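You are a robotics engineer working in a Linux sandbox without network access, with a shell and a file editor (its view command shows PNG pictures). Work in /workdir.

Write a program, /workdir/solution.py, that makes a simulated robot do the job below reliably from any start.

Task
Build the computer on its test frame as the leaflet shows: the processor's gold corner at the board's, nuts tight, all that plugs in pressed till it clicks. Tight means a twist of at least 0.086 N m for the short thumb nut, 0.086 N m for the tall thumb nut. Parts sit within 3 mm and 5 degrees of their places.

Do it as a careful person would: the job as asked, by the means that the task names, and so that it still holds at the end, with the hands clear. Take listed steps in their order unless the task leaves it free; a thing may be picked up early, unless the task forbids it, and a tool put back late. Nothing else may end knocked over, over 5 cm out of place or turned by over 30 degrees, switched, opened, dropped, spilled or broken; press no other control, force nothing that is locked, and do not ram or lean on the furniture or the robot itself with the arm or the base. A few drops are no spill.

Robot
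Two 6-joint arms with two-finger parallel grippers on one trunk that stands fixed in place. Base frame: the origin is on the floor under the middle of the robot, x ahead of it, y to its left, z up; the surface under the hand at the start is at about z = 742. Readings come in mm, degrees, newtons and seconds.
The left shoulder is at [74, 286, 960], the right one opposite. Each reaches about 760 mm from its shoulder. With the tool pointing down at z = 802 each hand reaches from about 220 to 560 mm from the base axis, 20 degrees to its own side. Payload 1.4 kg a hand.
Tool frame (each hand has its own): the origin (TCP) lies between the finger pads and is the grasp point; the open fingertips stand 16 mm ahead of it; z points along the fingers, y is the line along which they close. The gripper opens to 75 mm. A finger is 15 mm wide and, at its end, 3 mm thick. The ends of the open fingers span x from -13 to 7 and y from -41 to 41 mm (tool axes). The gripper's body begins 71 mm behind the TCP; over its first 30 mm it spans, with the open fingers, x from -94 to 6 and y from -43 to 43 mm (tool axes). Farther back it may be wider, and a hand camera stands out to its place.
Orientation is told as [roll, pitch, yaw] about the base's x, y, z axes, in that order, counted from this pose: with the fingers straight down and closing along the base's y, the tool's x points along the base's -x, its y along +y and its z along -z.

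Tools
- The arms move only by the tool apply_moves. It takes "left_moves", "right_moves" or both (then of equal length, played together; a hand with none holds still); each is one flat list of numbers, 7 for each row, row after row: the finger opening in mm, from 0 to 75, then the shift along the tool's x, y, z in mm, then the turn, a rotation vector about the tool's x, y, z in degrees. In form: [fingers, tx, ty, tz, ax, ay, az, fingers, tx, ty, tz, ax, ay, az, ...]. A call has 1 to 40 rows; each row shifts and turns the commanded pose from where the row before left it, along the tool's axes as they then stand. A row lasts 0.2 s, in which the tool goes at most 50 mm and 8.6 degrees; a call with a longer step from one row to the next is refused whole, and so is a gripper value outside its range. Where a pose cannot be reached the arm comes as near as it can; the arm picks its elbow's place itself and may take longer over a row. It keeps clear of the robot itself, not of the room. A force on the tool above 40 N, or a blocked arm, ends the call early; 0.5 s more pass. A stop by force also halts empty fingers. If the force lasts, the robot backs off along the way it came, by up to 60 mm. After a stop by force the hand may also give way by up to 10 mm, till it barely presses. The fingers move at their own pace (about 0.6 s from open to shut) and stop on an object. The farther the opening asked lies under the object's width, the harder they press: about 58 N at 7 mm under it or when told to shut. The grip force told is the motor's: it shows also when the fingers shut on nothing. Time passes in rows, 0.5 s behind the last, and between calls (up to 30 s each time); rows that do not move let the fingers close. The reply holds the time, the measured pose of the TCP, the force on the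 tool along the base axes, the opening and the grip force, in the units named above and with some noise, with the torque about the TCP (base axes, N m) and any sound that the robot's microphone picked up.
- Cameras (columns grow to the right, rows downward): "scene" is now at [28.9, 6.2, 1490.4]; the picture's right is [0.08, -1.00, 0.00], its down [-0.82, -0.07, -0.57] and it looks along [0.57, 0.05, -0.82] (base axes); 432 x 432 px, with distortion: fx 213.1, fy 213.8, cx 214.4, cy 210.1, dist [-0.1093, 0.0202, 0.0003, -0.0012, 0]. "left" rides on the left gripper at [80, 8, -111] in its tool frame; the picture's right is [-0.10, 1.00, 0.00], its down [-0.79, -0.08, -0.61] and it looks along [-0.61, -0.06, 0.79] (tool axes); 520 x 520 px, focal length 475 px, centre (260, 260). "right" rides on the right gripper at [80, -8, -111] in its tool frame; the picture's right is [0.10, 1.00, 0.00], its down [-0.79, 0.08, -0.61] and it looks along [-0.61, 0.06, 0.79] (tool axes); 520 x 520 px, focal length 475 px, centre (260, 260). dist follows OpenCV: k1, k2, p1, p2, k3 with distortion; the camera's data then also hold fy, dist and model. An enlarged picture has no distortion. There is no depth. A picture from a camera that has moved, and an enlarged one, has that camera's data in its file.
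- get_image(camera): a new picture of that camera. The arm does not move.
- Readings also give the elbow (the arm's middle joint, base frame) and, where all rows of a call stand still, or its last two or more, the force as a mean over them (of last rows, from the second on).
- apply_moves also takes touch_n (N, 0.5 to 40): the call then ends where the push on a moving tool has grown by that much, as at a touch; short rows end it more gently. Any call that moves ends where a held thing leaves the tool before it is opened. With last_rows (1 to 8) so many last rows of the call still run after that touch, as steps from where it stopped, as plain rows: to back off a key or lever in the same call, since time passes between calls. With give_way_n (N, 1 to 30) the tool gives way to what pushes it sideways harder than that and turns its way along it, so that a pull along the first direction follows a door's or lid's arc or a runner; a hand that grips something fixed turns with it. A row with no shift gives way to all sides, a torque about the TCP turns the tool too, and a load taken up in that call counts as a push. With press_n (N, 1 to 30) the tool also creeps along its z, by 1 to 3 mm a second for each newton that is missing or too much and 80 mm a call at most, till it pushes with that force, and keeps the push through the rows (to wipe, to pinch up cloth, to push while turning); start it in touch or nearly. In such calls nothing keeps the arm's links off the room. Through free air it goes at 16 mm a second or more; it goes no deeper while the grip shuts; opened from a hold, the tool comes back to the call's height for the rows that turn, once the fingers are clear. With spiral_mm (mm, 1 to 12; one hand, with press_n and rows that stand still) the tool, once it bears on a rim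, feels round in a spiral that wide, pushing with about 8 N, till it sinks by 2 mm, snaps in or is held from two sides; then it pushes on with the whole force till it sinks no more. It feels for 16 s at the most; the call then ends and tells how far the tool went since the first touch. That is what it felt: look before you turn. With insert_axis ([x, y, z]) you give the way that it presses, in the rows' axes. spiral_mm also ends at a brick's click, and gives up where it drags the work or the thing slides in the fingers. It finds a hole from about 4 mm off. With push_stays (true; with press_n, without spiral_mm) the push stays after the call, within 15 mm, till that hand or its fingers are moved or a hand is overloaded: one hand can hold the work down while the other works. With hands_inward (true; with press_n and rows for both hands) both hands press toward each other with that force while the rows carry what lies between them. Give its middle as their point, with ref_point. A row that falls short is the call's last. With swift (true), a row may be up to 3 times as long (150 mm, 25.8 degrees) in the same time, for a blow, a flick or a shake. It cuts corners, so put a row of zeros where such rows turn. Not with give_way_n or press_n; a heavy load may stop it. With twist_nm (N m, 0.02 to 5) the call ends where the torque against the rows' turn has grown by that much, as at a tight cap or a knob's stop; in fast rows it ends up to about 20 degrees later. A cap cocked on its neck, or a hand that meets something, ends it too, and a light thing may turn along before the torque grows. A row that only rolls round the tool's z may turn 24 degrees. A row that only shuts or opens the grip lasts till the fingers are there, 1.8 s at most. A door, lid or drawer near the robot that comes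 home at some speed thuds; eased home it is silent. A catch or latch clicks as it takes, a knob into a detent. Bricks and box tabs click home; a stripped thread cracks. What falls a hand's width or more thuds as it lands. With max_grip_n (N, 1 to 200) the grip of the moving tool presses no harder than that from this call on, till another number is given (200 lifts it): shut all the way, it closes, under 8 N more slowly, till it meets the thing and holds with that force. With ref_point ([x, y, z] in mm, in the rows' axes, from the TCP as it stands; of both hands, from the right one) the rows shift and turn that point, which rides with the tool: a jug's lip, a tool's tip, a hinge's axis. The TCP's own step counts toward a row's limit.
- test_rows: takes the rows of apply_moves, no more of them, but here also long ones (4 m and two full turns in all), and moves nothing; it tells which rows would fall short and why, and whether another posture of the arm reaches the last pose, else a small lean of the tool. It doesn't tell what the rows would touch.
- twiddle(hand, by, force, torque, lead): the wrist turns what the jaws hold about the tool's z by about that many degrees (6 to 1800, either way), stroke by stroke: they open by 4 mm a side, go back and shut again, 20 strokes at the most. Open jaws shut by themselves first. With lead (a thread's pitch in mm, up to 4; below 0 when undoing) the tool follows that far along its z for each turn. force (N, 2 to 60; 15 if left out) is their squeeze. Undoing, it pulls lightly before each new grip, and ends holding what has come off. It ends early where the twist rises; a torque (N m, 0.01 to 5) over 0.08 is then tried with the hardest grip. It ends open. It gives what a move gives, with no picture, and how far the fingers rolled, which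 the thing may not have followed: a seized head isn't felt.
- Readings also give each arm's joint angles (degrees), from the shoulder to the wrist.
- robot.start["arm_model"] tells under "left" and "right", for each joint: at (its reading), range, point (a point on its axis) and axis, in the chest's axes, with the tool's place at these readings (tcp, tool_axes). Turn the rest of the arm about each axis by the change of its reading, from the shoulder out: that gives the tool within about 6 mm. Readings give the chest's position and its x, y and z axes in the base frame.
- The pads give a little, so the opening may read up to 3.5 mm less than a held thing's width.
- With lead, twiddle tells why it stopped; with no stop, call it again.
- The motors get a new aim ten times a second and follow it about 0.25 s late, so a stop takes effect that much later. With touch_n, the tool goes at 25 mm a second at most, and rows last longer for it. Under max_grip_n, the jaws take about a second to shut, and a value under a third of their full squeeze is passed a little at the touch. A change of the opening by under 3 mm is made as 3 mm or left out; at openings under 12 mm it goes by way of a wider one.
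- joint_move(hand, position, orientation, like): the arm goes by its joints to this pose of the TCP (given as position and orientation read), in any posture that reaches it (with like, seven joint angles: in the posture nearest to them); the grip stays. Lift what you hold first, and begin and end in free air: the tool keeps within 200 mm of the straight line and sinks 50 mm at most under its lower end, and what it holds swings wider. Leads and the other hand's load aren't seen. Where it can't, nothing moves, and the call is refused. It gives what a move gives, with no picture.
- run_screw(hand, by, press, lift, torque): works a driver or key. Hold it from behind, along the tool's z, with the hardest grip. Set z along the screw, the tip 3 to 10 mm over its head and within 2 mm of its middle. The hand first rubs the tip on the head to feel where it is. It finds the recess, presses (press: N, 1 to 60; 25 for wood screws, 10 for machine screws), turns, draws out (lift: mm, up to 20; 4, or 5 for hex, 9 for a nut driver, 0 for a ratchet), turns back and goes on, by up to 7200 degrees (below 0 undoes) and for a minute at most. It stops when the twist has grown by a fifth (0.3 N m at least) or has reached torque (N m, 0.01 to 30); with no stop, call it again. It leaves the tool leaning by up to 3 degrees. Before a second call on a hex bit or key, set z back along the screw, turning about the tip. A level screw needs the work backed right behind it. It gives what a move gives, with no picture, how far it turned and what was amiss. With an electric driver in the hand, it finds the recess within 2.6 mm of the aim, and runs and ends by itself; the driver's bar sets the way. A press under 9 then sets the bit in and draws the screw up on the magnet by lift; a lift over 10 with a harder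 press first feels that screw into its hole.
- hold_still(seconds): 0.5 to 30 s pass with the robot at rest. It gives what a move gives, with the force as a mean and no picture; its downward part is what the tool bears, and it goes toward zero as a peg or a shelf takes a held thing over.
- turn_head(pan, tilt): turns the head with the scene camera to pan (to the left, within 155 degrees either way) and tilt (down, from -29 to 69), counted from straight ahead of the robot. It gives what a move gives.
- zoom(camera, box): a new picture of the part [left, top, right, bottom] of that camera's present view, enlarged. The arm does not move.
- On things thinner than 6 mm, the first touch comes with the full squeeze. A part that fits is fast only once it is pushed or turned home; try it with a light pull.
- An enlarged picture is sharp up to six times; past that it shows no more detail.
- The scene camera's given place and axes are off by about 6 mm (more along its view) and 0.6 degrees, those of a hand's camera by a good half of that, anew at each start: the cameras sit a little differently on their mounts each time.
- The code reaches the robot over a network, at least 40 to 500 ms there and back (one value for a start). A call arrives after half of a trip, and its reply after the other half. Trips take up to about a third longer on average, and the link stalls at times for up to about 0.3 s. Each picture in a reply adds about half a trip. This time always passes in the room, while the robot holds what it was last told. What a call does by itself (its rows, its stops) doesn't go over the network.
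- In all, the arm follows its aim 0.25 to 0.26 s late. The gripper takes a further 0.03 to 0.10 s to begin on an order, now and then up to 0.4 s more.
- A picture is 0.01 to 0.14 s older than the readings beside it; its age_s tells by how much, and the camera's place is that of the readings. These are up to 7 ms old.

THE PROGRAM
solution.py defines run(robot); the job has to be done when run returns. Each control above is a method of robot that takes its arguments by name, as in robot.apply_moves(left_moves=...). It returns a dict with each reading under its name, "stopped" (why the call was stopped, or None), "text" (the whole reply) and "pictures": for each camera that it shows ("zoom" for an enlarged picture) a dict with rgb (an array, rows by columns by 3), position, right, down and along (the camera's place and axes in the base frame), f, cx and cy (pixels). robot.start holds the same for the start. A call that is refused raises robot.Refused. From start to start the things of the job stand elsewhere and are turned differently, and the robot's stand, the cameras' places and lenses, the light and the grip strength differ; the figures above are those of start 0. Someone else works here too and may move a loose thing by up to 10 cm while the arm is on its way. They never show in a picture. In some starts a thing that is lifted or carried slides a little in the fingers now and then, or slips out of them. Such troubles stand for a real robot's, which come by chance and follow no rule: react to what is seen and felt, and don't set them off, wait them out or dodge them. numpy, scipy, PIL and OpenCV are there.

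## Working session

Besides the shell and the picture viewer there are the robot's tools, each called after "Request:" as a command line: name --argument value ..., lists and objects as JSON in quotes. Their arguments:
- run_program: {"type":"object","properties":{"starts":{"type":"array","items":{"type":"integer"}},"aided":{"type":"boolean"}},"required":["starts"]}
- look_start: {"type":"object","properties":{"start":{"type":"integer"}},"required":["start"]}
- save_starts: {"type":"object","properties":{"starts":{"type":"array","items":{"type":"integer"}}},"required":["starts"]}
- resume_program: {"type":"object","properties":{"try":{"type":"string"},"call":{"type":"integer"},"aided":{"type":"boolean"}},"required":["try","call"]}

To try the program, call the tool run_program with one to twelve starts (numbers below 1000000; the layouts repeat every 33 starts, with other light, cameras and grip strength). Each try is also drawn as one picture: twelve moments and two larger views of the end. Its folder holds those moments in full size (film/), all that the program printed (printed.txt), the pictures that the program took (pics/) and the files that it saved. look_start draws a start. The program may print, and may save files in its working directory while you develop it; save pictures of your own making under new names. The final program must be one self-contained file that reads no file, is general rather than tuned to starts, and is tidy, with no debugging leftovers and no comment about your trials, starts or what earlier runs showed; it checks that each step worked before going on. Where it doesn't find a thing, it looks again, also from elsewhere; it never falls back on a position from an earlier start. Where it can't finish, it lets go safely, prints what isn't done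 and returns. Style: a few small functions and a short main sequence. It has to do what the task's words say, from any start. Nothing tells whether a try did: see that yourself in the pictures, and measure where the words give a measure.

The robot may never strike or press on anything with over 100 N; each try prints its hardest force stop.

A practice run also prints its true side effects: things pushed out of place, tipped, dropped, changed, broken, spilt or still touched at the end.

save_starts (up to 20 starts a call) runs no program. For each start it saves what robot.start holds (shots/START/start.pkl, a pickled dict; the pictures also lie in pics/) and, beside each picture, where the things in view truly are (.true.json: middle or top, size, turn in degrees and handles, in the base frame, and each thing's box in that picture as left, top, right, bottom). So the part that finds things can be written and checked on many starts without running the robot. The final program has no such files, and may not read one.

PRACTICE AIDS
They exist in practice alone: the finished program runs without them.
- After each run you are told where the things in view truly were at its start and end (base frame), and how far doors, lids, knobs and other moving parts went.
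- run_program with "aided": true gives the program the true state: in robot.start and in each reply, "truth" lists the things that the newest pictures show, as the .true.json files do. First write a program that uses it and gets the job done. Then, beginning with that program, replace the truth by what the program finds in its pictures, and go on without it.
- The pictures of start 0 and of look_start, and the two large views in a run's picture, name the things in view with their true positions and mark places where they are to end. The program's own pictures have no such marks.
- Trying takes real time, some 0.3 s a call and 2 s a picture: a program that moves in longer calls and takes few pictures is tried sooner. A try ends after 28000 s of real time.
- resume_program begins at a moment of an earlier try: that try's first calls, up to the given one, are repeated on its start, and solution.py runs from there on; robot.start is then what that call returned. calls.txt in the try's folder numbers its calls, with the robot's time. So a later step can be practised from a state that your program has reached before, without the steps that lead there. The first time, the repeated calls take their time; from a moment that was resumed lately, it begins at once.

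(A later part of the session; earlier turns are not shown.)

```bash
cd /workdir; cat src/10_geom.py src/20_models.py src/25_parts.py
```

```text
"""Builds the computer on its test frame."""
import collections
import contextlib
import functools
import itertools
import re

import cv2
import numpy as np
from scipy.spatial import ConvexHull
from scipy.spatial.transform import Rotation

# ---------------------------------------------------------------- poses (4 x 4, mm and degrees)

inv, norm = np.linalg.inv, np.linalg.norm
X, Y, Z = np.eye(3)


def shift(x=0., y=0., z=0.):
    pose = np.eye(4)
    pose[:3, 3] = x, y, z
    return pose


def turn(x=0., y=0., z=0.):
    pose = np.eye(4)
    pose[:3, :3] = cv2.Rodrigues(np.radians([x, y, z]))[0]
    return pose


def turn_of(pose):
    return Rotation.from_matrix(pose[:3, :3]).as_rotvec(degrees=True)


def yaw_of(pose):
    return np.degrees(np.arctan2(pose[1, 0], pose[0, 0]))


def tilt_of(pose):
    return np.degrees(np.arccos(np.clip(pose[2, 2], -1, 1)))


def apply(pose, points):
    return np.asarray(points, float) @ pose[:3, :3].T + pose[:3, 3]


def about(point, step):
    """The motion that turns by step[3:] about the point and shifts by step[:3]."""
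    return shift(*(point + step[:3])) @ turn(*step[3:]) @ shift(*-point)


def step_to(a, b):
    """Shift and turn, in the outer axes, that lead from pose a to pose b."""
    return np.r_[b[:3, 3] - a[:3, 3], turn_of(b @ inv(a))]


def unit(v):
    return v / np.maximum(norm(v, axis=-1, keepdims=True), 1e-9)


# ---------------------------------------------------------------- shapes, made of convex solids

class Solid:
    def __init__(self, points, colour):
        self.points, self.colour = np.array(points, float), np.array(colour, float)
        self.box = np.array(list(itertools.product(*zip(self.points.min(0), self.points.max(0)))))
        hull = ConvexHull(self.points)
        self.planes = np.unique(hull.equations.round(5) + 0., axis=0)
        sides = np.c_[np.r_[np.eye(3), -np.eye(3)], np.r_[-self.box[-1], self.box[0]]]
        self.bounds = np.unique(np.r_[self.planes, sides.round(5) + 0.], axis=0)
        normal = hull.equations[:, :3]
        edges = [(np.delete(hull.simplices[f], k), normal[[f, g]]) for f, row in enumerate(hull.neighbors)
                 for k, g in enumerate(row) if f < g and normal[f] @ normal[g] < .9999]
        self.edges, self.faces = map(np.array, zip(*edges))

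    def moved(self, pose):
        return Solid(apply(pose, self.points), self.colour)


def block(x0, x1, y0, y1, z0, z1, colour):
    return [Solid(list(itertools.product((x0, x1), (y0, y1), (z0, z1))), colour)]


def box(x, y, width, depth, z0, z1, colour):
    return block(x - width / 2, x + width / 2, y - depth / 2, y + depth / 2, z0, z1, colour)


def rod(x, y, width, z0, z1, colour, top=None, sides=16):
    a = np.arange(sides) * 2 * np.pi / sides
    return [Solid([(x + d / 2 * np.cos(t), y + d / 2 * np.sin(t), z)
                   for d, z in ((width, z0), (top or width, z1)) for t in a], colour)]


def pin(x, y, width, z0, z1, colour):
    return rod(x, y, width, z0, z1 - width / 4, colour) + rod(x, y, width, z1 - width / 4, z1, colour, width / 2)


def slot(x, y, width, depth, z0, z1, wall, colour):
    return sum((box(x + s * (width - wall) / 2, y, wall, depth, z0, z1, colour)
                + box(x, y + s * (depth - wall) / 2, width - 2 * wall, wall, z0, z1, colour) for s in (-1, 1)), [])


def plate(outline, z0, z1, colour):
    return [Solid([(x, y, z) for z in (z0, z1) for x, y in outline], colour)]


def dots(solids, spacing):
    """Points spread over the edges and faces of a shape."""
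    found = []
    for solid in solids:
        for corners in solid.points[ConvexHull(solid.points).simplices]:
            n = int(norm(corners - corners[[1, 2, 0]], axis=1).max() / spacing * 1.5) + 1
            found += [np.array([(i, j, n - i - j) for i in range(n + 1) for j in range(n + 1 - i)]) @ corners / n]
    found = np.concatenate(found)
    corners = np.concatenate([solid.points for solid in solids])
    return np.r_[corners, found[np.unique(np.round(found / spacing), axis=0, return_index=True)[1]]]


def distance_to(solids, points):
    """How far the points are from a shape, at least; negative inside it."""
    return np.min([(points @ s.bounds[:, :3].T + s.bounds[:, 3]).max(-1) for s in solids], 0)


def placed(pose, solids):
    return [solid.moved(pose) for solid in solids]


# ---------------------------------------------------------------- the things (x to the right, y to the back, as on the leaflet)

GREEN, RED, WHITE, BLACK, BLUE = (45, 105, 60), (175, 40, 35), (225, 222, 212), (42, 42, 44), (40, 75, 160)
STEEL, BRASS, ORANGE, YELLOW = (165, 170, 175), (175, 140, 50), (215, 115, 40), (230, 205, 45)
GREY, MAT, SHADE, MIRROR = (185, 185, 187), (85, 140, 185), (9, 9, 9), (60, 95, 70)
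DARK, COPPER, ZINC, TEAL, NAVY = (62, 64, 70), (205, 135, 60), (150, 152, 155), (65, 130, 135), (45, 60, 120)

HOLES = (-75.1, 75.3), (75.2, 75.3), (-63.1, -77), (45.1, -77)
SOCKET = shift(12, -11.7)
BOARD_SHAPE = (box(0, 0, 170, 170, -1.7, 0, GREEN) + sum((rod(x, y, 4.9, -1, .05, BLACK) for x, y in HOLES), [])
         + block(-42, 58, 60.4, 84.4, 0, 32.3, MIRROR) + block(-42, 58, 60.4, 84.4, 32.3, 32.8, STEEL)
         + slot(-46.1, -11.8, 8.3, 140, 0, 6, 1.7, RED) + slot(72.2, -11.8, 8.3, 140, 0, 6, 1.7, RED)
         + slot(-78.2, -7.8, 8.3, 90, 0, 7.9, 1.7, WHITE) + slot(-22, 40.3, 28.3, 7.8, 0, 6.9, 1.6, BLUE)
         + slot(-18, -73.9, 26.1, 9.1, 0, 6.9, 1.6, BLACK)
         + rod(46.1, 42.3, 10.2, 0, 1.8, WHITE) + rod(46.1, 42.3, 2.7, 1.8, 7, BRASS)
         + plate([(-20.2, -28.4), (-20.2, -44), (-4.6, -44)], 0, .1, YELLOW)
         + sum((rod(-33.1, y, 5.9, 0, 6.4, MIRROR) + rod(-33.1, y, 5.9, 6.4, 6.7, GREY) for y in (-19.8, -10.8, -1.8, 7.2)), [])
         + placed(SOCKET, box(0, 0, 44.7, 44.7, 0, 2.7, BLACK))
         + sum((placed(SOCKET @ turn(0, 0, a), box(0, 20.8, 44.7, 3.1, 2.7, 5.3, WHITE)
                       + box(20.8, 15.1, 3.1, 8.3, 2.7, 5.3, WHITE) + box(-20.8, 15.1, 3.1, 8.3, 2.7, 5.3, WHITE)
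                       + rod(0, 45, 8, 0, 6.5, MIRROR) + rod(0, 45, 8, 6.5, 6.8, STEEL) + rod(0, 45, 4, 6.8, 16.5, GREY))
                for a in (0, 180)), []))

BOARD_SEAT, SUPPLY_SEAT = shift(-38.8, 4.4, 14.5), shift(128.1, 4.9)
FRAME = (block(-153.5, 156.3, -109.8, 109.8, -2.6, 0, (150, 150, 158))
         + placed(BOARD_SEAT, sum((rod(x, y, 8.4, -14.5, -1.7, BRASS) + pin(x, y, 3.9, -1.7, top, BRASS)
                                   for (x, y), top in zip(HOLES, (7.3, 3, 3, 7.3))), []))
         + sum((rod(x, 100.1, 10.2, 0, 12.1, BRASS) + pin(x, 100.1, 5.9, 12.1, 19.3, BRASS) for x in (-144, 144)), [])
         + slot(78.1, -37.1, 14.2, 77.3, 0, 25.4, 1.8, ORANGE) + slot(78.1, 47.1, 14.2, 77.3, 0, 25.4, 1.8, ORANGE)
         + slot(128.1, 4.9, 47.7, 157.4, 0, 14.3, 2.4, (20, 20, 20)) + slot(102.1, -97.3, 22.6, 15.2, 0, 12, 4.2, BLUE)
         + rod(68, -97.3, 15.7, 0, 8.3, BLACK) + rod(68, -97.3, 10.8, 8.3, 10, GREY))


def tray(x0, x1, y0, y1):
    return block(x0, x1, y0, y1, -3, 0, GREY) + block(x0 + 1, x1 - 1, y0 + 1, y1 - 1, -6, -3, BLACK)


LEFT_TRAY = (tray(-100, 100, -260, 90) + box(-55, 0, 10, 140, 0, 14, ZINC) + box(55, 0, 10, 140, 0, 14, ZINC)
             + rod(55, -172, 3, 0, 4.6, ZINC, sides=8) + box(55, -230, 24, 24, 0, 8, ZINC)
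             + sum((rod(x, -125, 3.6, 0, 10.6, ZINC, sides=8) + rod(x, -230, 3.6, 0, 4.7, ZINC, sides=8) for x in (-75, -25)), [])
             + slot(55, -122, 19, 11.5, 0, 11, 2, ZINC) + slot(-10, -178, 29, 8, 0, 10.6, 2, ZINC)
             + slot(-70, -178, 27, 10.2, 0, 7, 2, ZINC))
RIGHT_TRAY = (tray(-20, 190, -175, 195) + slot(90, 0, 21.5, 137, 0, 24, 2, ZINC)
              + sum((slot(x, 0, 12.8, 139.8, 0, 18, 2, ZINC) + slot(x * 45 / 42, 145, 13.9, 77, 0, 20, 2, ZINC) for x in (0, 42)), []))

# The mat in the base's axes, from its front left corner, and the room to keep out of beside and behind it.
TABLE_TOP, MAT_WIDTH, MAT_DEPTH = 742, 821, 448
TABLE = (block(0, 600, -MAT_WIDTH, 0, -20, 0, MAT) + block(0, 600, 0, 400, -20, 0, (140, 140, 150))
         + block(62, 400, 20, 400, 0, 33, ORANGE) + block(MAT_DEPTH + 39, 650, -MAT_WIDTH, 400, 0, 200, WHITE)
         + sum((block(MAT_DEPTH + d, 600, -415, 30, 0, 1.7 * d + 25, WHITE) for d in (0, 15, 30, 45)), []))

# The robot's chest overhangs the table; the fingertips may go under it as long as they stay below a height. The head's mast stands on it.
CHEST_FRONT, CHEST_TOP, UNDER_CHEST, MAST = 168, 860, 772, (-45, 0)
CHEST = block(0, CHEST_FRONT, -436, 436, 795, CHEST_TOP, DARK) + sum((rod(60, y, 138, CHEST_TOP, 1000, DARK) for y in (-300, 300)), [])
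TIP = 16.3


def taper(*levels):
    """A shape through rectangles that are given as (z, xs, ys)."""
    rings = [[(x, y, z) for x in xs for y in ys] for z, xs, ys in levels]
    return [Solid(a + b, SHADE) for a, b in zip(rings, rings[1:])]


# A finger as the cameras see it, and the room that it takes.
FINGER = taper((13.7, (-6, 6), (0, 2.9)), (-11.7, (-27.3, 5.6), (.6, 7.6)), (-51, (-65.5, 6.4), (3.4, 23.3)), (-70, (-84, 9), (3.4, 23.3)))
FINGER_BULK = taper((TIP, (-7, 7), (0, 3)), (10, (-9, 7), (0, 3.2)), (-11.7, (-29, 7), (.6, 7.8)), (-38, (-58, 7), (2.5, 18.5)),
                    (-48, (-82, 7), (3.4, 22.5)), (-59, (-97, 8), (3.4, 26)), (-70, (-99, 9), (3.4, 28)))
FINGERS = FINGER, placed(np.diag([1., -1, 1, 1]), FINGER)
PALM = block(-96, 11, -50, 50, -100, -70, SHADE) + taper((-47, (-80, -70), (-47, 47)), (-59, (-97, -70), (-47, 47)), (-70, (-99, -70), (-47, 47)))
WRIST = rod(-44, 0, 70, -200, -100, SHADE, sides=8) + block(0, 96, -22, 22, -128, -97, SHADE)
MOUNT = {'left': shift(80.05, 8.1, -111.3) @ turn(-28.48, -31.42, 91.8),
         'right': shift(80.35, -8.15, -111.75) @ turn(-30.56, -27.75, 81.11)}


def gripper(pose, gap):
    return [(FINGERS[0], pose @ shift(y=gap / 2)), (FINGERS[1], pose @ shift(y=-gap / 2)), (PALM, pose)]


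class Kind:
    """A kind of part, with its origin under its middle.

    folds: how many turns about its z leave it as it is. pinches: where it can be taken, as (point, closing axis, width).
    rests: the poses in which it can lie on a level top. entry: how far above its seat it first touches.
    clicks: whether it plugs in. twins: the turns after which only its colours tell that it has been turned. weight: in N."""

    def __init__(self, name, solids, folds, pinches, rests, entry, clicks=True, twins=(), weight=0.):
        self.name, self.solids, self.pinches, self.entry = name, solids, pinches, entry
        self.clicks, self.twins, self.weight = clicks, twins, weight
        self.turns = np.array([turn(z=a) for a in np.arange(folds) * 360 / folds])
        self.points = np.concatenate([solid.points for solid in solids])
        self.dots, self.sole = dots(solids, 6), self.points[self.points[:, 2] < self.points[:, 2].min() + .3]
        corners = self.points[ConvexHull(self.points).vertices]
        self.feet = np.r_[corners[::len(corners) // 24 + 1], self.dots[::len(self.dots) // 30 + 1]]
        self.middle, self.size = (self.points.min(0) + self.points.max(0)) / 2, norm(np.ptp(self.points, axis=0))
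        self.ups = np.concatenate([(rest @ self.turns)[:, 2, :3] for rest in [UP, *rests]])
        self.rests = [shift(*-apply(rest, self.middle)[:2], -apply(rest, self.points)[:, 2].min()) @ rest for rest in rests]

    def within(self, points):
        low, high = points.min(0), points.max(0)
        near = [solid for solid in self.solids if (solid.box[0] < high).all() and (solid.box[-1] > low).all()]
        return distance_to(near or self.solids[:1], points) < 0


def nut(name, height, lean, entry, colour):
    solids = rod(0, 0, 10, 0, height - 11, colour) + rod(0, 0, 16, height - 11, height, colour) + rod(0, 0, 4.6, -.1, height + .1, BLACK)
    pinches = [((0, 0, height - 5), Y, 16)] + [((0, 0, z), Y, 10) for z in (.5, 11, 20) if z < height - 11]
    pinches += [((0, 0, height / 2), Z, height)]
    return Kind(name, solids, 24, pinches, [UP, turn(y=90 - lean), OVER], entry, False)


def upended(height):
    return [shift(z=height) @ turn(x=180)]


UP, OVER, FLAT, FLIPPED = turn(), turn(y=180), turn(y=90), turn(y=-90)
BOARD = Kind('main board', BOARD_SHAPE, 1, [((8, 72.4, 22), Y, 24), ((12, -11.7, 3.2), Y, 44.7), ((12, 3.4, 3.2), X, 44.7)],
             [UP], 6.6, False, weight=3.7)
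NUTS = SHORT_NUT, TALL_NUT = nut('short thumb nut', 20, 0, 7.1, BRASS), nut('tall thumb nut', 42, 5, 6.4, BLUE)
PROCESSOR = Kind('processor', box(0, 0, 37.6, 37.6, 0, 1, GREEN) + box(0, 0, 36, 36, 1, 4, GREY) + box(7, 7, 10.2, 10.2, 4, 4.1, (115, 115, 118))
                 + plate([(-17, -17), (-17, -2.8), (-2.8, -17)], 4, 4.1, YELLOW),
                 1, [((0, 0, z), axis, 37) for z in (1.6, 2.4) for axis in (X, Y)], [UP, OVER], 2.4, False, [turn(z=a) for a in (90, 180, 270)])
BEEPER = Kind('beeper', rod(0, 0, 12, 0, 15.9, BLACK) + rod(0, 0, 9.35, 15.9, 16.1, (115, 115, 115)), 24,
              [((0, 0, z), Y, 12) for z in (10, 1, -1.5)] + [((0, 0, 8), Z, 16)], [UP, FLAT, OVER], 5.2, twins=upended(16))
CARD = Kind('wireless card', box(0, 0, 1.7, 22, 0, 7, BRASS) + box(0, 0, 1.7, 22, 7, 30, BLUE) + box(0, 0, 3.3, 18.2, 11.3, 25.6, GREY),
            2, [((0, 0, 21), X, 3.3), ((0, 0, 21), Y, 22)], [FLAT], 6.5, twins=upended(30))
CELL = Kind('coin cell', placed(shift(z=10) @ turn(y=90), rod(0, 0, 20, -1.6, 1.6, GREY, sides=20)),
            2, [((0, 0, 14), X, 3.2), ((0, 0, 10), Y, 20)], [FLAT], 7.4)
MEMORY = Kind('memory module', box(0, 0, 1.3, 132.6, 0, 6.7, BRASS) + box(0, 0, 6, 132.6, 6.7, 32.9, RED) + box(0, 0, 6, 120.2, 32.9, 36.6, WHITE),
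              2, [((0, y, z), X, 6) for y, z in ((0, 19), (0, 27.5), (-45, 27.5), (45, 27.5))] + [((0, y, 18.5), Z, 37) for y in (-40, 40)],
              [FLAT], 5.6, twins=upended(38))
COOLER = Kind('finned cooler', box(0, 0, 15.8, 105.7, 0, 2.2, COPPER) + box(0, 0, 58, 58, 3, 27.7, STEEL)
              + sum((rod(0, 45 * s, 5.5, 0, 2.3, DARK) + rod(25 * s, 25 * s, 3, 27.7, 34.5, GREY, sides=8) for s in (-1, 1)), []),
              2, [((*off * np.cross(axis, Z)[:2], 17), axis, 58) for axis in (X, Y) for off in (0, -18, 18)], [UP], 8.5, False)
FAN = Kind('cooler fan', box(0, 0, 60, 60, 0, 15, BLACK) + rod(0, 0, 54, -.05, 15.05, (150, 80, 35), sides=20) + rod(0, 0, 25, 1, 15.1, ORANGE)
           + sum((rod(x, y, 5, -.1, 15.1, SHADE, sides=8) for x in (-25.2, 25.2) for y in (-25.2, 25.2)), []),
           4, [((0, y, 8), X, 60) for y in (0, -20, 20)], [UP, OVER], 6.8)
GRAPHICS = Kind('graphics card', box(0, 0, 1.8, 130, 8, 69, NAVY) + block(-13.6, -.9, -60, 60, 10, 66.6, DARK)
                + box(0, 0, 1.7, 84, 0, 8, BRASS) + box(-7.35, 0, 4.2, 99, 66.6, 66.7, (100, 180, 235)),
                1, [((-6.35, y, z), X, 14.5) for y in (0, -40, 40) for z in (38, 56)] + [((-6.35, y, 38.5), Z, 60) for y in (-53, 53)]
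                + [((-7, y, 38.3), Z, 56.6) for y in (-30, 0, 30)], [FLAT, FLIPPED], 7.5, twins=upended(77), weight=1.5)
SUPPLY = Kind('power supply', box(0, 0, 40, 149.4, 0, 81, DARK),
              2, [((0, y, z), X, 40) for y in (0, -45, 45) for z in (46, 66)], [UP], 14.3, False, weight=5.8)
DRIVE = Kind('solid state drive', box(0, 0, 6.6, 69.7, 0, 100, BLACK) + box(0, 0, 6.8, 56.5, 40, 54.4, GREY) + box(0, 0, 6.8, 56.5, 54.4, 92.3, TEAL),
             2, [((0, 0, z), X, 7) for z in (86, 65, 50)] + [((0, 0, 60), Y, 70)], [FLAT], 25.4, twins=upended(100))
AERIAL = Kind('aerial', rod(0, 0, 12, 0, 21, BLACK) + rod(0, 0, 12, 21, 106.5, BLACK, 7.7) + rod(0, 0, 7.7, 106.5, 108, BLACK, 4.5),
              24, [((0, 0, z), Y, 13 - z / 20) for z in (95, 70, 35)], [turn(y=91)], 6.3)
STICK = Kind('boot stick', box(0, 0, 4.5, 12, 0, 13, STEEL) + box(0, 0, 8, 17.3, 13, 50, YELLOW),
             2, [((0, 0, z), axis, width) for z in (41, 22) for axis, width in ((X, 8), (Y, 17.3))], [FLAT], 12, twins=upended(50))
POSTS = [(*apply(BOARD_SEAT, (x, y, 0))[:2], 6) for x, y in HOLES] + [(x, 100.1, 6) for x in (-144, 144)]
TEST_FRAME = Kind('test frame', FRAME, 1, [(post, axis, 8.5 + 2 * (post[1] > 100)) for post in POSTS for axis in (X, Y)]
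                  + [((78.1, y, 16), X, 14.1) for y in (-50, 60)], [UP], 0, False)

# Where the parts stand on the trays.
LEFT_HOMES = [(BOARD, shift(z=15.7)), (PROCESSOR, shift(55, -230, 8) @ turn(z=90)), (STICK, shift(55, -122) @ turn(z=90)),
              (CARD, shift(-10, -178) @ turn(z=90)), (CELL, shift(-70, -178) @ turn(z=90))]
RIGHT_HOMES = [(MEMORY, shift()), (MEMORY, shift(42)), (GRAPHICS, shift(96.6)), (DRIVE, shift(0, 145)), (DRIVE, shift(45, 145)),
               (AERIAL, shift(105, 160)), (AERIAL, shift(160, 160))]
STRAYS = [SUPPLY, FAN, COOLER, TALL_NUT, TALL_NUT, SHORT_NUT, SHORT_NUT, BEEPER]

# The leaflet's steps: each part, whether it goes on the board or on the frame, and its seat there.
STEPS = [(BOARD, False, BOARD_SEAT), *[(SHORT_NUT, False, BOARD_SEAT @ shift(*HOLES[k])) for k in (0, 3)],
         (PROCESSOR, True, SOCKET @ shift(z=3.4)), (BEEPER, True, shift(46.1, 42.3, 1.8)),
         (CARD, True, shift(-22, 40.3, .4) @ turn(z=90)), (CELL, True, shift(-18, -73.9) @ turn(z=90)),
         (MEMORY, True, shift(-46.1, -11.8, .4)), (MEMORY, True, shift(72.2, -11.8, .4)), (COOLER, True, SOCKET @ shift(z=8)),
         (TALL_NUT, True, SOCKET @ shift(0, 45, 10.2)), (TALL_NUT, True, SOCKET @ shift(0, -45, 10.2)),
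         (FAN, True, SOCKET @ shift(z=35.5)), (GRAPHICS, True, shift(-78.2, -7.8, .4)), (SUPPLY, False, SUPPLY_SEAT),
         (DRIVE, False, shift(78.1, 47.1)), (DRIVE, False, shift(78.1, -37.1)), (STICK, False, shift(102.1, -97.3) @ turn(z=90)),
         (AERIAL, False, shift(-144, 100.1, 12.1)), (AERIAL, False, shift(144, 100.1, 12.1))]
```

```bash
cd /workdir; cat src/40_kin.py src/55_search.py src/57_room.py; sed -n 112,130p src/75_plan.py
```

```text
# ---------------------------------------------------------------- the arms' geometry

SIDE = {'left': 1, 'right': -1}
RANGES = np.array([[-148, 173], [-88, 118], [25, 172], [-88, 88], [2, 178], [-118, 118]])
STIFFNESS = np.array([80, 80, 80, 12, 10, 10])  # N m per radian
DRAG = np.array([.13, .38, .14, .08, .27, .15])  # degrees by which friction holds each joint back


def joints_for(side, poses):
    """The six joint angles that put the tool at a pose (or at each of many); the arm is stretched out where it is too far."""
    s, x, y, z = SIDE[side], poses[..., :3, 0], poses[..., :3, 1], poses[..., :3, 2]
    wrist = poses[..., :3, 3] - 166.4 * z - 44 * x - [60, 300 * s, 960]
    heading = np.arctan2(wrist[..., 1], wrist[..., 0])
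    ahead = unit(wrist * [1, 1, 0])
    pitch = np.arctan2((z * ahead).sum(-1), z[..., 2]) % (2 * np.pi)
    r, h = (wrist * ahead).sum(-1) - 20 - 73.8 * np.sin(pitch), wrist[..., 2] - 73.8 * np.cos(pitch)
    bend = np.arccos(np.clip((r * r + h * h - 264 ** 2 - 252.2 ** 2) / (2 * 264 * 252.2), -1, np.cos(np.radians(12))))
    shoulder = np.arctan2(r, h) - np.arctan2(252.2 * np.sin(bend), 264 + 252.2 * np.cos(bend))
    elbow = bend + np.radians(13.76)
    k = np.cos(pitch)[..., None] * ahead - np.sin(pitch)[..., None] * Z
    sway = np.arcsin(np.clip(np.cross(ahead, z)[..., 2], -1, 1))
    return np.degrees(np.stack([-s * heading, shoulder, elbow, pitch - shoulder - elbow, np.pi / 2 + s * sway,
                                s * np.arctan2((k * y).sum(-1), (k * x).sum(-1))], -1))


def strain(joints):
    """A cost that grows as the joints near the ends of their ranges; infinite where they leave no room for corrections."""
    room = np.minimum(joints - RANGES[:, 0], RANGES[:, 1] - joints)
    return np.where(room.min(-1) < 4, np.inf, (6 / np.maximum(room, 4) ** 2 * [4, 4, 30, 4, 4, 4]).sum(-1))


def chain(side, joints):
    """The tool's pose at these joint angles (or at each set of many), and each joint's place and axis."""
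    s, angles = SIDE[side], np.moveaxis(np.radians(joints - np.array([0, 0, 0, 0, 90, 0])), -1, 0)[..., None, None]
    pose, places, axes = shift(60, 300 * s, 960) + 0 * angles[0], [], []
    for offset, axis, angle in zip((0 * X, 20 * X, 264 * Z, 245 * Z - 60 * X, 73.8 * Z, 0 * X), (-s * Z, Y, Y, Y, -s * X, -s * Z), angles):
        (x, y, z), pose = axis, pose @ shift(*offset)
        places.append(pose[..., :3, 3])
        axes.append(pose[..., :3, :3] @ axis)
        skew = np.array([[0, -z, y, 0], [z, 0, -x, 0], [-y, x, 0, 0], [0, 0, 0, 0]])
        pose = pose @ (np.eye(4) + np.sin(angle) * skew + (1 - np.cos(angle)) * (skew @ skew))
    return pose @ shift(44, 0, 166.4), np.stack(places, -2), np.stack(axes, -2)


def jacobian(side, joints):
    """Shift (mm) and turn (degrees) of the tool per degree of each joint."""
    pose, places, axes = chain(side, joints)
    return np.c_[np.radians(np.cross(axes, pose[:3, 3] - places)), axes].T


def lead(side, joints, force, point):
    """By how many degrees the commanded joints have to lead the joints for the hand to push with a force at a point."""
    _, places, axes = chain(side, joints)
    return np.degrees(np.cross(axes, point - places) @ force / 1000 / STIFFNESS)


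# ---------------------------------------------------------------- searching for things whose place is not known

def mosaic(pictures, camera):
    """One view made of enlarged pictures of one camera."""
    views = [View(picture, camera) for picture in pictures]
    corners = np.concatenate([([(0, 0), view.size - 1] - view.centre) / view.f for view in views]) * views[0].f
    low, high = corners.min(0), corners.max(0)
    grid = np.stack(np.meshgrid(*map(np.arange, low, high)), -1) / views[0].f
    rgb = np.zeros((*grid.shape[:2], 3), np.uint8)
    for view, picture in zip(views, pictures):
        pixels = view.centre + view.f * grid
        rgb[view.shows(pixels, 0)] = read_at(picture['rgb'], pixels)[view.shows(pixels, 0)]
    return View({**pictures[0], 'rgb': rgb, 'cx': -low[0] - PIXEL, 'cy': -low[1] - PIXEL}, camera)


def find_mat(view):
    """The pose of the mat's front left corner."""
    points = np.stack(np.meshgrid(np.arange(100, 800, 2.), np.arange(-800, 800, 2.), TABLE_TOP, indexing='ij'), -1)[:, :, 0]
    red, green, blue = np.moveaxis(read_at(view.rgb, view.project(points)[0]), 2, 0)
    mask = (blue > 1.35 * red + 5) & (green > 1.2 * red)
    mask = cv2.morphologyEx(np.uint8(mask & (blue > .6 * np.median(blue[mask]))), cv2.MORPH_OPEN, np.ones((2, 2)))
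    first, last = points[mask.sum(1) > 45, 0, 0][[0, -1]]
    filled = mask[abs(points[:, 0, 0] - first - MAT_DEPTH / 2) < MAT_DEPTH / 2].sum(0) > 12
    right = np.convolve(2. * filled - 1 + filled, np.ones(MAT_WIDTH // 2), 'valid').argmax()
    return shift(first if first > CHEST_FRONT + 30 else min(first, last - MAT_DEPTH - 39), points[0, right, 1] + MAT_WIDTH, TABLE_TOP)


class Looks:
    """A shape as points on its surface, with their normals, weights and colours, and points on its edges."""

    def __init__(self, solids, folds=1):
        random, faces, seams = np.random.default_rng(0), [], []
        for solid in solids:
            hull = ConvexHull(solid.points)
            corners, ends = solid.points[hull.simplices], solid.points[solid.edges]
            area = np.cumsum(norm(np.cross(corners[:, 1] - corners[:, 0], corners[:, 2] - corners[:, 0]), axis=1) / 2)
            count = int(area[-1] ** .5 * min(2.5, 8 / len(solids) + .3)) + 1
            face = np.searchsorted(area, (np.arange(count) + .5) / count * area[-1])
            points = (random.dirichlet(np.ones(3), count)[..., None] * corners[face]).sum(1)
            faces.append(np.c_[points, hull.equations[face, :3], np.tile([area[-1] / count, *solid.colour], (count, 1))])
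            seams.append(np.c_[ends[:, 0], ends[:, 1] - ends[:, 0], solid.faces[:, 0], solid.faces[:, 1]])
        faces, seams = np.concatenate(faces), np.concatenate(seams)
        faces = random.permutation(faces[distance_to(solids, faces[:, :3] + .03 * faces[:, 3:6]) > 0])
        length = np.cumsum(norm(seams[:, 3:6], axis=1))
        seams = seams[np.searchsorted(length, np.linspace(0, length[-1], 400, endpoint=False))]
        seams[:, :3] += seams[:, 3:6] * (np.arange(400)[:, None] * .618 % 1)
        self.seams = np.float32(random.permutation(seams[distance_to(solids, seams[:, :3] + .05 * (seams[:, 6:9] + seams[:, 9:])) > 0])[:240])
        self.colours, self.which = np.unique(faces[:, 7:], axis=0, return_inverse=True)
        weights = faces[:, 6] / np.bincount(self.which, faces[:, 6])[self.which] ** .6
        self.points, self.normals = np.float32(faces[:, :3]), np.float32(faces[:, 3:6] * weights[:, None])
        self.solids, self.folds, self.size = solids, folds, norm(np.ptp(self.points, axis=0))
        self.middle = np.r_[0, 0, self.points[:, 2].mean()] if folds > 1 else self.points.mean(0)


class Evidence:
    """Tells how much better than the known scene a shape in some pose explains the colours and the edges in a view."""

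    def __init__(self, view, scene):
        self.view, self.scene, self.maps = view, scene, {}
        pixels = np.stack(np.meshgrid(*(np.arange(0., n, 2) for n in view.size)), -1)
        self.depth, owner, colour = (v.reshape(*pixels.shape[:2], *v.shape[1:]) for v in cast(view, scene, pixels.reshape(-1, 2)))
        seen, self.mm = view.rgb[::2, ::2], view.f / np.median(self.depth[owner >= 0]) / 2
        light = (colour.sum(2) > 300) & (colour[..., 2] > 150) & (seen.sum(2) > 0)
        self.seen = seen * np.clip(np.median(colour[light].sum(1) / seen[light].sum(1)), .7, 1.7) if light.sum() > 99 else seen
        points = view.pose[:3, 3] + view.rays(pixels) * self.depth[..., None]
        shade = Heights([body for body in scene if body[0] not in (PALM, *FINGERS)]).at(points, 6) > points[..., 2] + 3
        match = np.maximum(colour_match(self.seen, colour), shade * colour_match(self.seen, colour * .35))
        self.explained = np.where(seen.sum(2) == 0, 1, np.where(owner < 0, .5, match))
        known = cv2.morphologyEx(np.float32(colour), cv2.MORPH_GRADIENT, np.ones((3, 3))).max(2) > 15
        self.edges = orientation_field(view, 1.)[::2, ::2] * np.float32(1 - .8 * known)[..., None]
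        stripes = (norm(cv2.GaussianBlur(self.edges, (0, 0), max(2 * self.mm, 3)), axis=2) / .35) ** 4
        self.edges, self.explained = self.edges / (1 + stripes[..., None]), self.explained / (1 + stripes)
        self.seen += (cv2.GaussianBlur(self.seen, (0, 0), 1.2 * self.mm) - self.seen) * (stripes / (1 + stripes))[..., None]

    def colours(self, looks):
        """For each colour of a shape, how well it suits each pixel: in itself and against the known scene, taken together."""
        if looks not in self.maps:
            self.maps[looks] = np.float32([colour_match(self.seen, colour * .9) - .7 * self.explained for colour in looks.colours])
        return self.maps[looks]

    def cells(self, local):
        """For points in the camera's axes, their cells in the maps and whether they are in sight."""
        u, v = ((self.view.centre[k] + self.view.f * local[k] / np.maximum(local[2], 1)) / 2 + .5 for k in (0, 1))
        inside = (u >= 0) & (v >= 0) & (u < self.depth.shape[1]) & (v < self.depth.shape[0])
        cells = np.int32(v * inside) * self.depth.shape[1] + np.int32(u * inside)
        return cells, inside & (local[2] < self.depth.ravel()[cells] + 4)

    def suggests(self, looks, points):
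        """How much unexplained colour of the shape, and how many unexplained edges, there are round each point."""
        cells, seen = self.cells(apply(inv(self.view.pose), points + 8 * Z).T)
        odd = (self.colours(looks).max(0) - .3 * self.explained).clip(0) + norm(self.edges, axis=2)
        return seen * cv2.blur(odd, (int(looks.size / 3 * self.mm) + 1,) * 2).ravel()[cells]

    def score(self, looks, poses, blur, share=1.):
        """For each pose, sums for the colours and for the edges, blurred by so many mm, and their weights."""
        poses = np.float32(inv(self.view.pose) @ poses)
        turns, places = poses[:, :3, :3].transpose(1, 0, 2), poses[:, :3, 3].T[..., None]
        eyes, count, seams = -(turns * places).sum(0), int(len(looks.points) * share), looks.seams[:int(len(looks.seams) * share)]

        def facing(points, normals):
            return eyes @ normals.T - (points * normals).sum(1)

        cells, seen = self.cells(turns @ looks.points[:count].T + places)
        weight = facing(looks.points[:count], looks.normals[:count]).clip(0) / norm(eyes, axis=1, keepdims=True)
        gain = self.colours(looks).reshape(len(looks.colours), -1)[looks.which[:count], cells]
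        sums = [(gain * weight * seen).sum(1), (weight * (.4 + .6 * seen)).sum(1)]
        if blur not in self.maps:
            width = max(blur * self.mm, .5)
            self.maps[blur] = cv2.GaussianBlur(self.edges, (0, 0), width).reshape(-1, 2).T * np.float32(np.hypot(1, width))
        (x, y, z), (dx, dy, dz) = local, _ = turns @ seams[:, :3].T + places, turns @ seams[:, 3:6].T
        (cells, seen), a, b = self.cells(local), y * dz - z * dy, z * dx - x * dz
        first, second = facing(seams[:, :3], seams[:, 6:9]) > 0, facing(seams[:, :3], seams[:, 9:]) > 0
        weight = (first != second) + np.float32(.5) * (first & ((seams[:, 6:9] * seams[:, 9:]).sum(1) < .7) & second)
        gain = ((self.maps[blur][0][cells] * (a * a - b * b) + self.maps[blur][1][cells] * 2 * a * b) / (a * a + b * b + 1e-3)).clip(-.3, .7)
        return np.array(sums + [(gain * weight * seen).sum(1), (weight * (.4 + .6 * seen)).sum(1)])


def rate(evidence, looks, poses, blur, share=1.):
    """For each pose, how well the colours and how well the edges speak for it in all the views."""
    sums = np.hstack([sum(e.score(looks, poses[k:k + 1000], blur, share) for e in evidence) for k in range(0, len(poses), 1000)])
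    return sums[0] / (sums[1].mean() + 1e-6) + sums[2] / (sums[3] + 1e-6)


def jitter(random, poses, pivot, doubt):
    """The poses, each shifted and turned at random about a point of the shape."""
    steps, places = random.normal(size=(len(poses), 6)) * doubt, poses[:, :3, :3] @ pivot + poses[:, :3, 3]
    moved = poses.copy()
    moved[:, :3, :3] = Rotation.from_rotvec(steps[:, 3:], degrees=True).as_matrix() @ poses[:, :3, :3]
    moved[:, :3, 3] = places + steps[:, :3] - moved[:, :3, :3] @ pivot
    return moved


def distinct(poses, scores, looks, gap, count):
    """The best poses, no two of which are alike, and not all in one neighbourhood."""
    poses, scores, chosen = poses[np.argsort(-scores)[:3000]], -np.sort(-scores)[:3000], []
    marks = poses[:, :3, :3] @ (looks.middle + looks.size / 4 * np.r_[[Z, -Z]]).T + poses[:, :3, 3:]
    while len(chosen) < count and scores.max() > -np.inf:
        k = scores.argmax()
        chosen.append(poses[k])
        spin = abs(np.angle((poses[:, :3, 0] @ poses[k, :3, :2] @ [1, 1j]) ** looks.folds)) / looks.folds
        away = norm(marks - marks[k], axis=1).max(1)
        scores = np.where(np.maximum(away, spin * looks.size / 3) > gap, scores - 2 / count * (away < 2 * looks.size), -np.inf)
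    return np.array(chosen)


def seek(evidence, looks, poses, doubt, unlikely, known=(), tries=6):
    """Improves the best of many poses by trial, then fits them and the known ones to the edges. Gives the best merit and its pose.

    unlikely gives a penalty for each of some poses."""
    random, found = np.random.default_rng(0), []
    for level, (fine, count) in enumerate(((1, 150), (.6, 60), (.35, 25), (.2, tries))):
        scores = rate(evidence, looks, poses, fine * looks.size / 30, 1 if level else .35) - unlikely(poses)
        best = distinct(poses, scores, looks, looks.size / 12 + doubt[0] * (count == tries), count)
        poses = np.r_[best, jitter(random, np.repeat(best, 3000 // count, 0), looks.middle, fine * np.array(doubt))]
    for pose in [*known, *best]:
        spread, supports, sums = np.diag(np.square(doubt)) / 4, [], 0
        for e in evidence:
            pivot = apply(pose, looks.middle)
            motion, information, support = locate(e.view, [(looks.solids, pose)], e.scene, pivot, spread)
            pose, spread = about(pivot, motion) @ pose, inv(information) + np.diag([2] * 3 + [.1] * 3)
            supports, sums = supports + list(support), sums + e.score(looks, pose[None], looks.size / 100)[:, 0]
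        merit = (sums[::2] / np.maximum(sums[1::2], 1e-6)).sum() - unlikely(pose[None])[0]
        found.append((merit * sum(supports) / (len(supports) + 5), pose))
    return max(found, key=lambda f: f[0])


def favour(view, scene, solids, pose, other):
    """How much better a view's colours suit a shape in the other pose, at each pixel where the poses differ. Steep faces only mirror."""
    corners = view.project(np.concatenate([apply(p, solid.box) for solid in solids for p in (pose, other)]))[0].clip(0, view.size - 2)
    columns, rows = np.linspace(corners.min(0), corners.max(0) + 1, 70).T
    pixels = np.stack(np.meshgrid(columns, rows), -1)
    depths, (owner, _), (first, second) = zip(*(cast(view, [(solids, p), *scene], pixels.reshape(-1, 2)) for p in (pose, other)))
    slope = view.f * np.hypot(*np.gradient(np.log(depths).reshape(2, 70, 70), rows, columns, axis=(1, 2))).max(0).ravel()
    seen, differ = read_at(view.rgb, pixels).reshape(-1, 3), norm(first - second, axis=1) > 80
    border = (owner == 0) & ~differ & (cv2.dilate(np.uint8(differ).reshape(70, 70), np.ones((5, 5))).ravel() > 0)
    seen = seen * (np.median(first[border].sum(1) / (seen[border].sum(1) + 9)) if border.any() else 1)
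    return list((colour_match(seen, second) - colour_match(seen, first))[differ & (slope < 3)])


def grid(x0, x1, y0, y1, step, z=0.):
    return np.stack(np.meshgrid(np.arange(x0, x1, step), np.arange(y0, y1, step), z), -1).reshape(-1, 3)


# ---------------------------------------------------------------- room to move

FINGER_DOTS = [dots(FINGER_BULK[:2], 4), dots(FINGER_BULK[2:4], 10), dots(FINGER_BULK[4:], 20)]
PALM_DOTS, BODY_DOTS, WRIST_MIDDLE = dots(PALM, 12), dots(PALM + WRIST, 22), np.array([-44, 0, -100])


def opening_for(width):
    return float(np.clip(width + 11, 15, 75))


def hand_dots(gap):
    """Points on the gripper in three groups, from the fingertips back."""
    tips, middle, roots = (np.r_[p + gap / 2 * Y, p * [1, -1, 1] - gap / 2 * Y] for p in FINGER_DOTS)
    return tips, middle, np.r_[roots, BODY_DOTS]


def way_out(points):
    """The shift that brings all of these points out from under the chest."""
    return shift(x=np.max(CHEST_FRONT + 9 - points[points[:, 2] < 795, 0], initial=0))


def body_at(poses):
    """Points on the gripper's body for each of many tool poses."""
    return BODY_DOTS[::3] @ poses[:, :3, :3].transpose(0, 2, 1) + poses[:, None, :3, 3]


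def apart(first, second):
    """For pairs of tool poses, each given with its arm's shoulder, about how near the middles of the two arms come."""
    spines = []
    for shoulder, poses in (first, second):
        points = [poses[..., :3, :] @ (*WRIST_MIDDLE - back * Z, 1) for back in (0, 35, 70, 140)]
        elbow = .6 * shoulder + .4 * points[2] + 190 * Z
        spines.append(np.stack(points + [points[3] + part * (elbow - points[3]) for part in (.25, .5, .75, 1)], -2))
    return norm(spines[0][..., None, :] - spines[1][..., None, :, :], axis=-1).min((-1, -2))


class Heights:
    """The height of everything on the table, as a map; whatever clears it can also be lifted straight up."""

    CORNER, CELL, SHAPE = np.array([0, -800]), 1.25, (680, 1280)

    def __init__(self, bodies):
        self.maps = {0: np.full(self.SHAPE, TABLE_TOP - 30, np.float32)}
        self.chest = np.float32(CHEST_TOP * any(solids is CHEST for solids, _ in bodies))
        for points in sorted((apply(pose, s.points) for solids, pose in bodies for s in solids if s is not CHEST[0]), key=lambda p: p[:, 2].max()):
            corners = cv2.convexHull(np.int32((points[:, :2] - self.CORNER)[:, ::-1] / self.CELL * 16))
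            cv2.fillConvexPoly(self.maps[0], corners, float(points[:, 2].max()), shift=4)

    def at(self, points, margin=0):
        """The greatest height within the margin of each point; with a margin below 0, the least."""
        if margin not in self.maps:
            disc = cv2.getStructuringElement(cv2.MORPH_ELLIPSE, (2 * round(abs(margin) / self.CELL) + 1,) * 2)
            self.maps[margin] = (cv2.dilate if margin > 0 else cv2.erode)(self.maps[0], disc)
        cells = np.clip((points[..., :2] - self.CORNER) / self.CELL + .5, 0, np.array(self.SHAPE) - 1).astype(int)
        chest = (points[..., 0] < CHEST_FRONT + margin) & (points[..., 2] > UNDER_CHEST) & (abs(points[..., 1]) < 440)
        return np.maximum(self.maps[margin][cells[..., 0], cells[..., 1]], chest * self.chest)

    def headroom(self, poses, points, margin):
        """For each pose, how far the points, taken that much wider, are above everything."""
        moved = np.float32(points) @ np.float32(poses[:, :3, :3]).transpose(0, 2, 1) + np.float32(poses[:, None, :3, 3])
        return (moved[..., 2] - self.at(moved, margin)).min(1)

    def wrist_room(self, arm, poses):
        """For each pose of an arm's tool, how far the motor that stands out from its wrist is above everything."""
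        _, places, axes = chain(arm.side, arm.joints_at(poses))
        motors = places[:, 4] + 75 * SIDE[arm.side] * axes[:, 4]
        return motors[:, 2] - 40 - self.at(motors, 40)

    def sight(self, points, eyes):
        """Points on the lines of sight from some points to each of many eyes, and the share of the lines that is blocked."""
        lines = points[:, None] + unit(eyes - points.mean(0))[:, None, None] * np.arange(12, 200, 4)[:, None]
        return lines, (self.at(lines, 2) > lines[..., 2]).any(2).mean(1)

    def squeeze(self, poses, gap):
        """For each pose, a cost for how little room the gripper has there; infinite where it would touch."""
        cost = np.zeros(len(poses))
        for points, least, margins, prices in zip(hand_dots(gap), (-.8, 2, 4), ((1.3, 4), (2.5, 5, 9), (4, 9, 18)), ((1.2,), (1.5, .7), (1.5, .7))):
            free = np.flatnonzero(np.isfinite(cost))
            room = self.headroom(poses[free], points, margins[0])
            cost[free] += np.where(room < least, np.inf, max(least, .4) / room.clip(.4) + (.4 - room).clip(0))
            free = free[room >= least]
            cost[free] += sum(price * (self.headroom(poses[free], points, margin) < min(least, 0)) for margin, price in zip(margins[1:], prices))
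        return cost
class Planner:
    """Finds the best way to bring one part to a pose: in one hand, from hand to hand, or by setting it down on the way.

    After trouble, its liking for the holds varies at random, and it tires of the hold that a hand may already have."""

    def __init__(self, bench, part, seat=None, without=None):
        self.bench, self.part, self.kind, self.heights, self.known = bench, part, part.kind, bench.heights(part, without, *bench.arms), {}
        self.start, self.seat, (self.tools, self.widths, self.poor) = part.pose(), seat, holds(part.kind)
        whim = np.random.default_rng(bench.attempt).normal(size=(3, 4)) * (1.5, 1.5, 1.5, .05)
        self.poor = self.poor + .5 * min(bench.attempt, 3) * (1 + np.sin((self.tools[:, :3] * whim).sum((1, 2))))
        if not part.parent:
            self.start = shift(z=np.clip(-self.heights.headroom(self.start[None], self.kind.feet, -2)[0], 0, 2.5)) @ self.start
        elif part.holder():
            self.tools, self.widths = np.r_[self.tools, [inv(part.local) @ shift(z=-1.5)]], np.r_[self.widths, part.holder().gap + 1]
            self.poor = np.r_[self.poor, 0]

    def options(self, arm, pose):
        key, last = (arm, pose.tobytes()), np.arange(len(self.tools)) == len(holds(self.kind)[0])
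        if pose is self.start and self.part.holder():
```

```bash
cd /workdir; cat exp/t_fake.py; head -c 1500 runs/038_start68/calls.txt; ls runs/038_start68 | head -40; df -h /workdir | tail -1; du -sh runs/038_start68
```

```text
# vision-free dry run of the whole job on surveyed layouts
import traceback
exec(open('exp/v.py').read()); exec(open('src/90_main.py').read()); exec(open('exp/fake.py').read())
VERB=int(os.environ.get('V',0)); TRIES=3
def note(*a):
    if a[0]=='way': OUT.append(''.join('%s%d'%(h[0][0],h[3]) for h in a[1])+'=%.0f'%a[2])
    if a[0]=='  tighten': OUT.append('T%.0f'%a[1])
    if a[0]=='  watcher' and a[1]>5.5: OUT.append('w%.0f'%a[1])
    if a[0] in('aside','shove'): OUT.append('%s(%s)'%(a[0],str(a[1])[:10]))
    if a[0]=='handles': OUT.append('H%s'%a[1][:2])
    if a[0]=='TROUBLE': OUT.append('TROUBLE %s'%str(a[1])[-130:])
    if VERB: print(*a)
class Sim:
    def __init__(s,b): s.b=b; s.pose={a.side:chain(a.side,a.joints)[0] for a in b.arms}; s.gap={a.side:75 for a in b.arms}; s.width={}; s.t=0; s.snap=False; s.turned=0
    def reply(s,text='',stopped=None):
        r=dict(text=text,stopped=stopped)
        for k,P in s.pose.items(): r.update({k+'_position':P[:3,3],k+'_orientation':Rotation.from_matrix(P[:3,:3]*[-1,1,-1]).as_euler('xyz',degrees=True),k+'_finger_gap':s.gap[k],k+'_contact_force':[0,0,0]})
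        return r
    def apply_moves(s,**k):
        for a in s.b.arms:
            if a.side+'_moves' not in k: continue
            rows=np.reshape(k[a.side+'_moves'],(-1,7)); f=3 if k.get('swift') else 1; s.t+=len(rows)*.2+.8
            assert len(rows)<=40 and norm(rows[:,1:4],axis=1).max()<50*f and norm(rows[:,4:],axis=1).max()<8.6*f,rows
            if k.get('twist_nm') and s.turned>2200: return s.reply('stopped: the torque grew; the commanded pose is now the measured one','torque')
            for r in rows:
                P=s.pose[a.side]=s.pose[a.side]@shift(*r[1:4])@turn(*r[4:]); s.turned+=max(r[6],0)*(r[0]==0)
                d=distance_to(CHEST,apply(P,BODY_DOTS)).min()
                if d<2: OUT.append('CHEST%.0f'%d)
                if 0<=s.gap[a.side]: 
                    near=apart((a.shoulder,P),(a.other().shoulder,s.pose[a.other().side]))
                    if near<135: OUT.append('ARMS%.0f'%near)
            s.gap[a.side]=rows[0,0] or s.width[a.side]
        t,s.snap='snap'*s.snap,False
        return s.reply(t)
_close,_stroke,_handles,_tighten=close_on,stroke,handles,tighten
def close_on(b,p,h): b.robot.width[h.arm.side]=h.width-1; _close(b,p,h)
def stroke(p,a,*r): a.bench.robot.width[a.side]=14; return _stroke(p,a,*r)
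def tighten(b,*r): b.robot.turned=0; _tighten(b,*r)
def handles(b,m):
    pair=_handles(b,m); b.robot.width={h.arm.side:h.width for h in pair}; return pair
Arm.land=lambda s,poses,f,p: s.glide(*poses)
def push(s,pose,f,p): s.bench.robot.snap=bool(f[2]<-10); s.glide(pose); return True
Arm.push=push; Bench.look=lambda s,a:1; Bench.examine=lambda s,arms,*a:[__import__('types').SimpleNamespace(camera=arms[0].camera)]; Bench.picture=lambda *a:1; World.observe=lambda *a,**k:[1]; Part.turn_round=lambda *a:False
World.impose=lambda *a:None; DRAG=DRAG*0
_draw=draw_frame
def draw_frame(b,m):
    global lead
    keep=lead; lead=lambda *a:0
    try: _draw(b,m)
    finally: lead=keep
def spot(b,p,*a,**k): return bool(p.solids)
def survey(b):
    for a in b.arms: a.park()
for s in map(int,sys.argv[1:]):
    b=laid(s); b.robot=Sim(b); OUT=[]; t0=time.time()
    for p in b.parts:
        if not p.solids: p.put(None,shift(200,150,748)@p.kind.rests[1],(1,)*6,stray=True)
        elif p.stray:
            P=p.pose(); 
            if tilt_of(P)<25: P=shift(*P[:3,3])@turn(z=yaw_of(P))
            p.local=shift(z=-b.heights(p,b.chest,*b.arms).headroom(P[None],p.kind.feet,0)[0])@P
    persist(bring_frame_near,b)
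    for i,(kind,on_board,seat) in enumerate(STEPS):
        part=next(p for p in b.parts if p.kind is kind and not p.fitted); OUT.append('|%d'%i); t=time.time(); parent=b.board if on_board else b.frame
        if os.environ.get('AT2')==str(i): exec(open('/tmp/at2.py').read()); sys.exit()
        if os.environ.get('AT')==str(i): exec(open('/tmp/at.py').read()); sys.exit()
        if os.environ.get('AT'): part.fitted=True; part.put(parent,seat,(1,)*6); continue
        try: persist(mount,b,part,parent,seat)
        except Exception as e:
            part.fitted=True; part.settle(parent,seat,(1,)*6)
            for a in b.arms: a.release(); a.lift(40); a.park()
        if time.time()-t>15: OUT.append('(%.0fs)'%(time.time()-t))
    persist(check_supply,b)
    print(s,' '.join(k for k,_ in itertools.groupby(OUT)).replace(' |','|'),'sim %.0f cpu %.0f\n'%(b.robot.t,time.time()-t0),flush=True)
1 1.2 s turn_head
2 1.4 s get_image
3 5.1 s apply_moves
4 9.6 s apply_moves
5 9.8 s zoom
6 10.1 s zoom
7 10.3 s zoom
8 10.6 s zoom
9 10.9 s zoom
10 11.1 s zoom
11 11.4 s zoom
12 11.7 s zoom
13 12.0 s zoom
14 12.3 s zoom
15 43.2 s apply_moves
16 43.5 s get_image
17 49.6 s apply_moves
18 49.8 s get_image
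19 53.7 s apply_moves
20 53.9 s get_image
21 60.1 s apply_moves
22 65.5 s apply_moves
23 65.7 s get_image
24 71.9 s apply_moves
25 72.1 s get_image
26 79.9 s apply_moves
27 80.1 s get_image
28 94.5 s apply_moves
29 95.8 s apply_moves
30 100.7 s apply_moves
31 100.8 s get_image
32 102.4 s apply_moves
33 102.6 s get_image
34 104.1 s apply_moves
35 105.0 s apply_moves
36 106.3 s apply_moves
37 112.0 s apply_moves
38 112.1 s get_image
39 113.5 s apply_moves
40 113.7 s get_image
41 115.0 s apply_moves
42 116.1 s apply_moves
43 117.2 s apply_moves
44 118.8 s apply_moves
45 120.2 s apply_moves
46 121.8 s apply_moves
47 123.3 s apply_moves
48 124.8 s apply_moves
49 126.3 s apply_moves
50 127.4 s apply_moves
51 128.9 s apply_moves
52 130.0 s apply_moves
53 131.7 s apply_moves
54 131.9 s get_image
55 134.1 s apply_moves
56 134.3 s get_image
57 144.0 s apply_moves
58 150.5 s apply_moves
59 150.7 s get_image
60 151.3 s zoom
61 152.7 s apply_moves
62 152.8 s zoom
63 154.2 s apply_moves
64 154.3 s zoom
65 156.1 s apply_moves
66 157.7 s apply_moves
67 159.2 s apply_moves
68 168.2 s apply_moves
69 171.2 s apply_moves
70 171.3 s get_image
71 178.6 s apply_moves
72 178.8 s get_image
73 179.4 s zcalls.txt
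film
film.png
pics
printed.txt
seen.pkl
solution.py
state_0.pkl
state_1.pkl
state_10.pkl
state_11.pkl
state_12.pkl
state_13.pkl
state_14.pkl
state_15.pkl
state_16.pkl
state_17.pkl
state_18.pkl
state_19.pkl
state_2.pkl
state_3.pkl
state_4.pkl
state_5.pkl
state_6.pkl
state_7.pkl
state_8.pkl
state_9.pkl
state_s.pkl
trace.txt
/dev/vda        252G  4.0G   78G   5% /
275M	runs/038_start68
```

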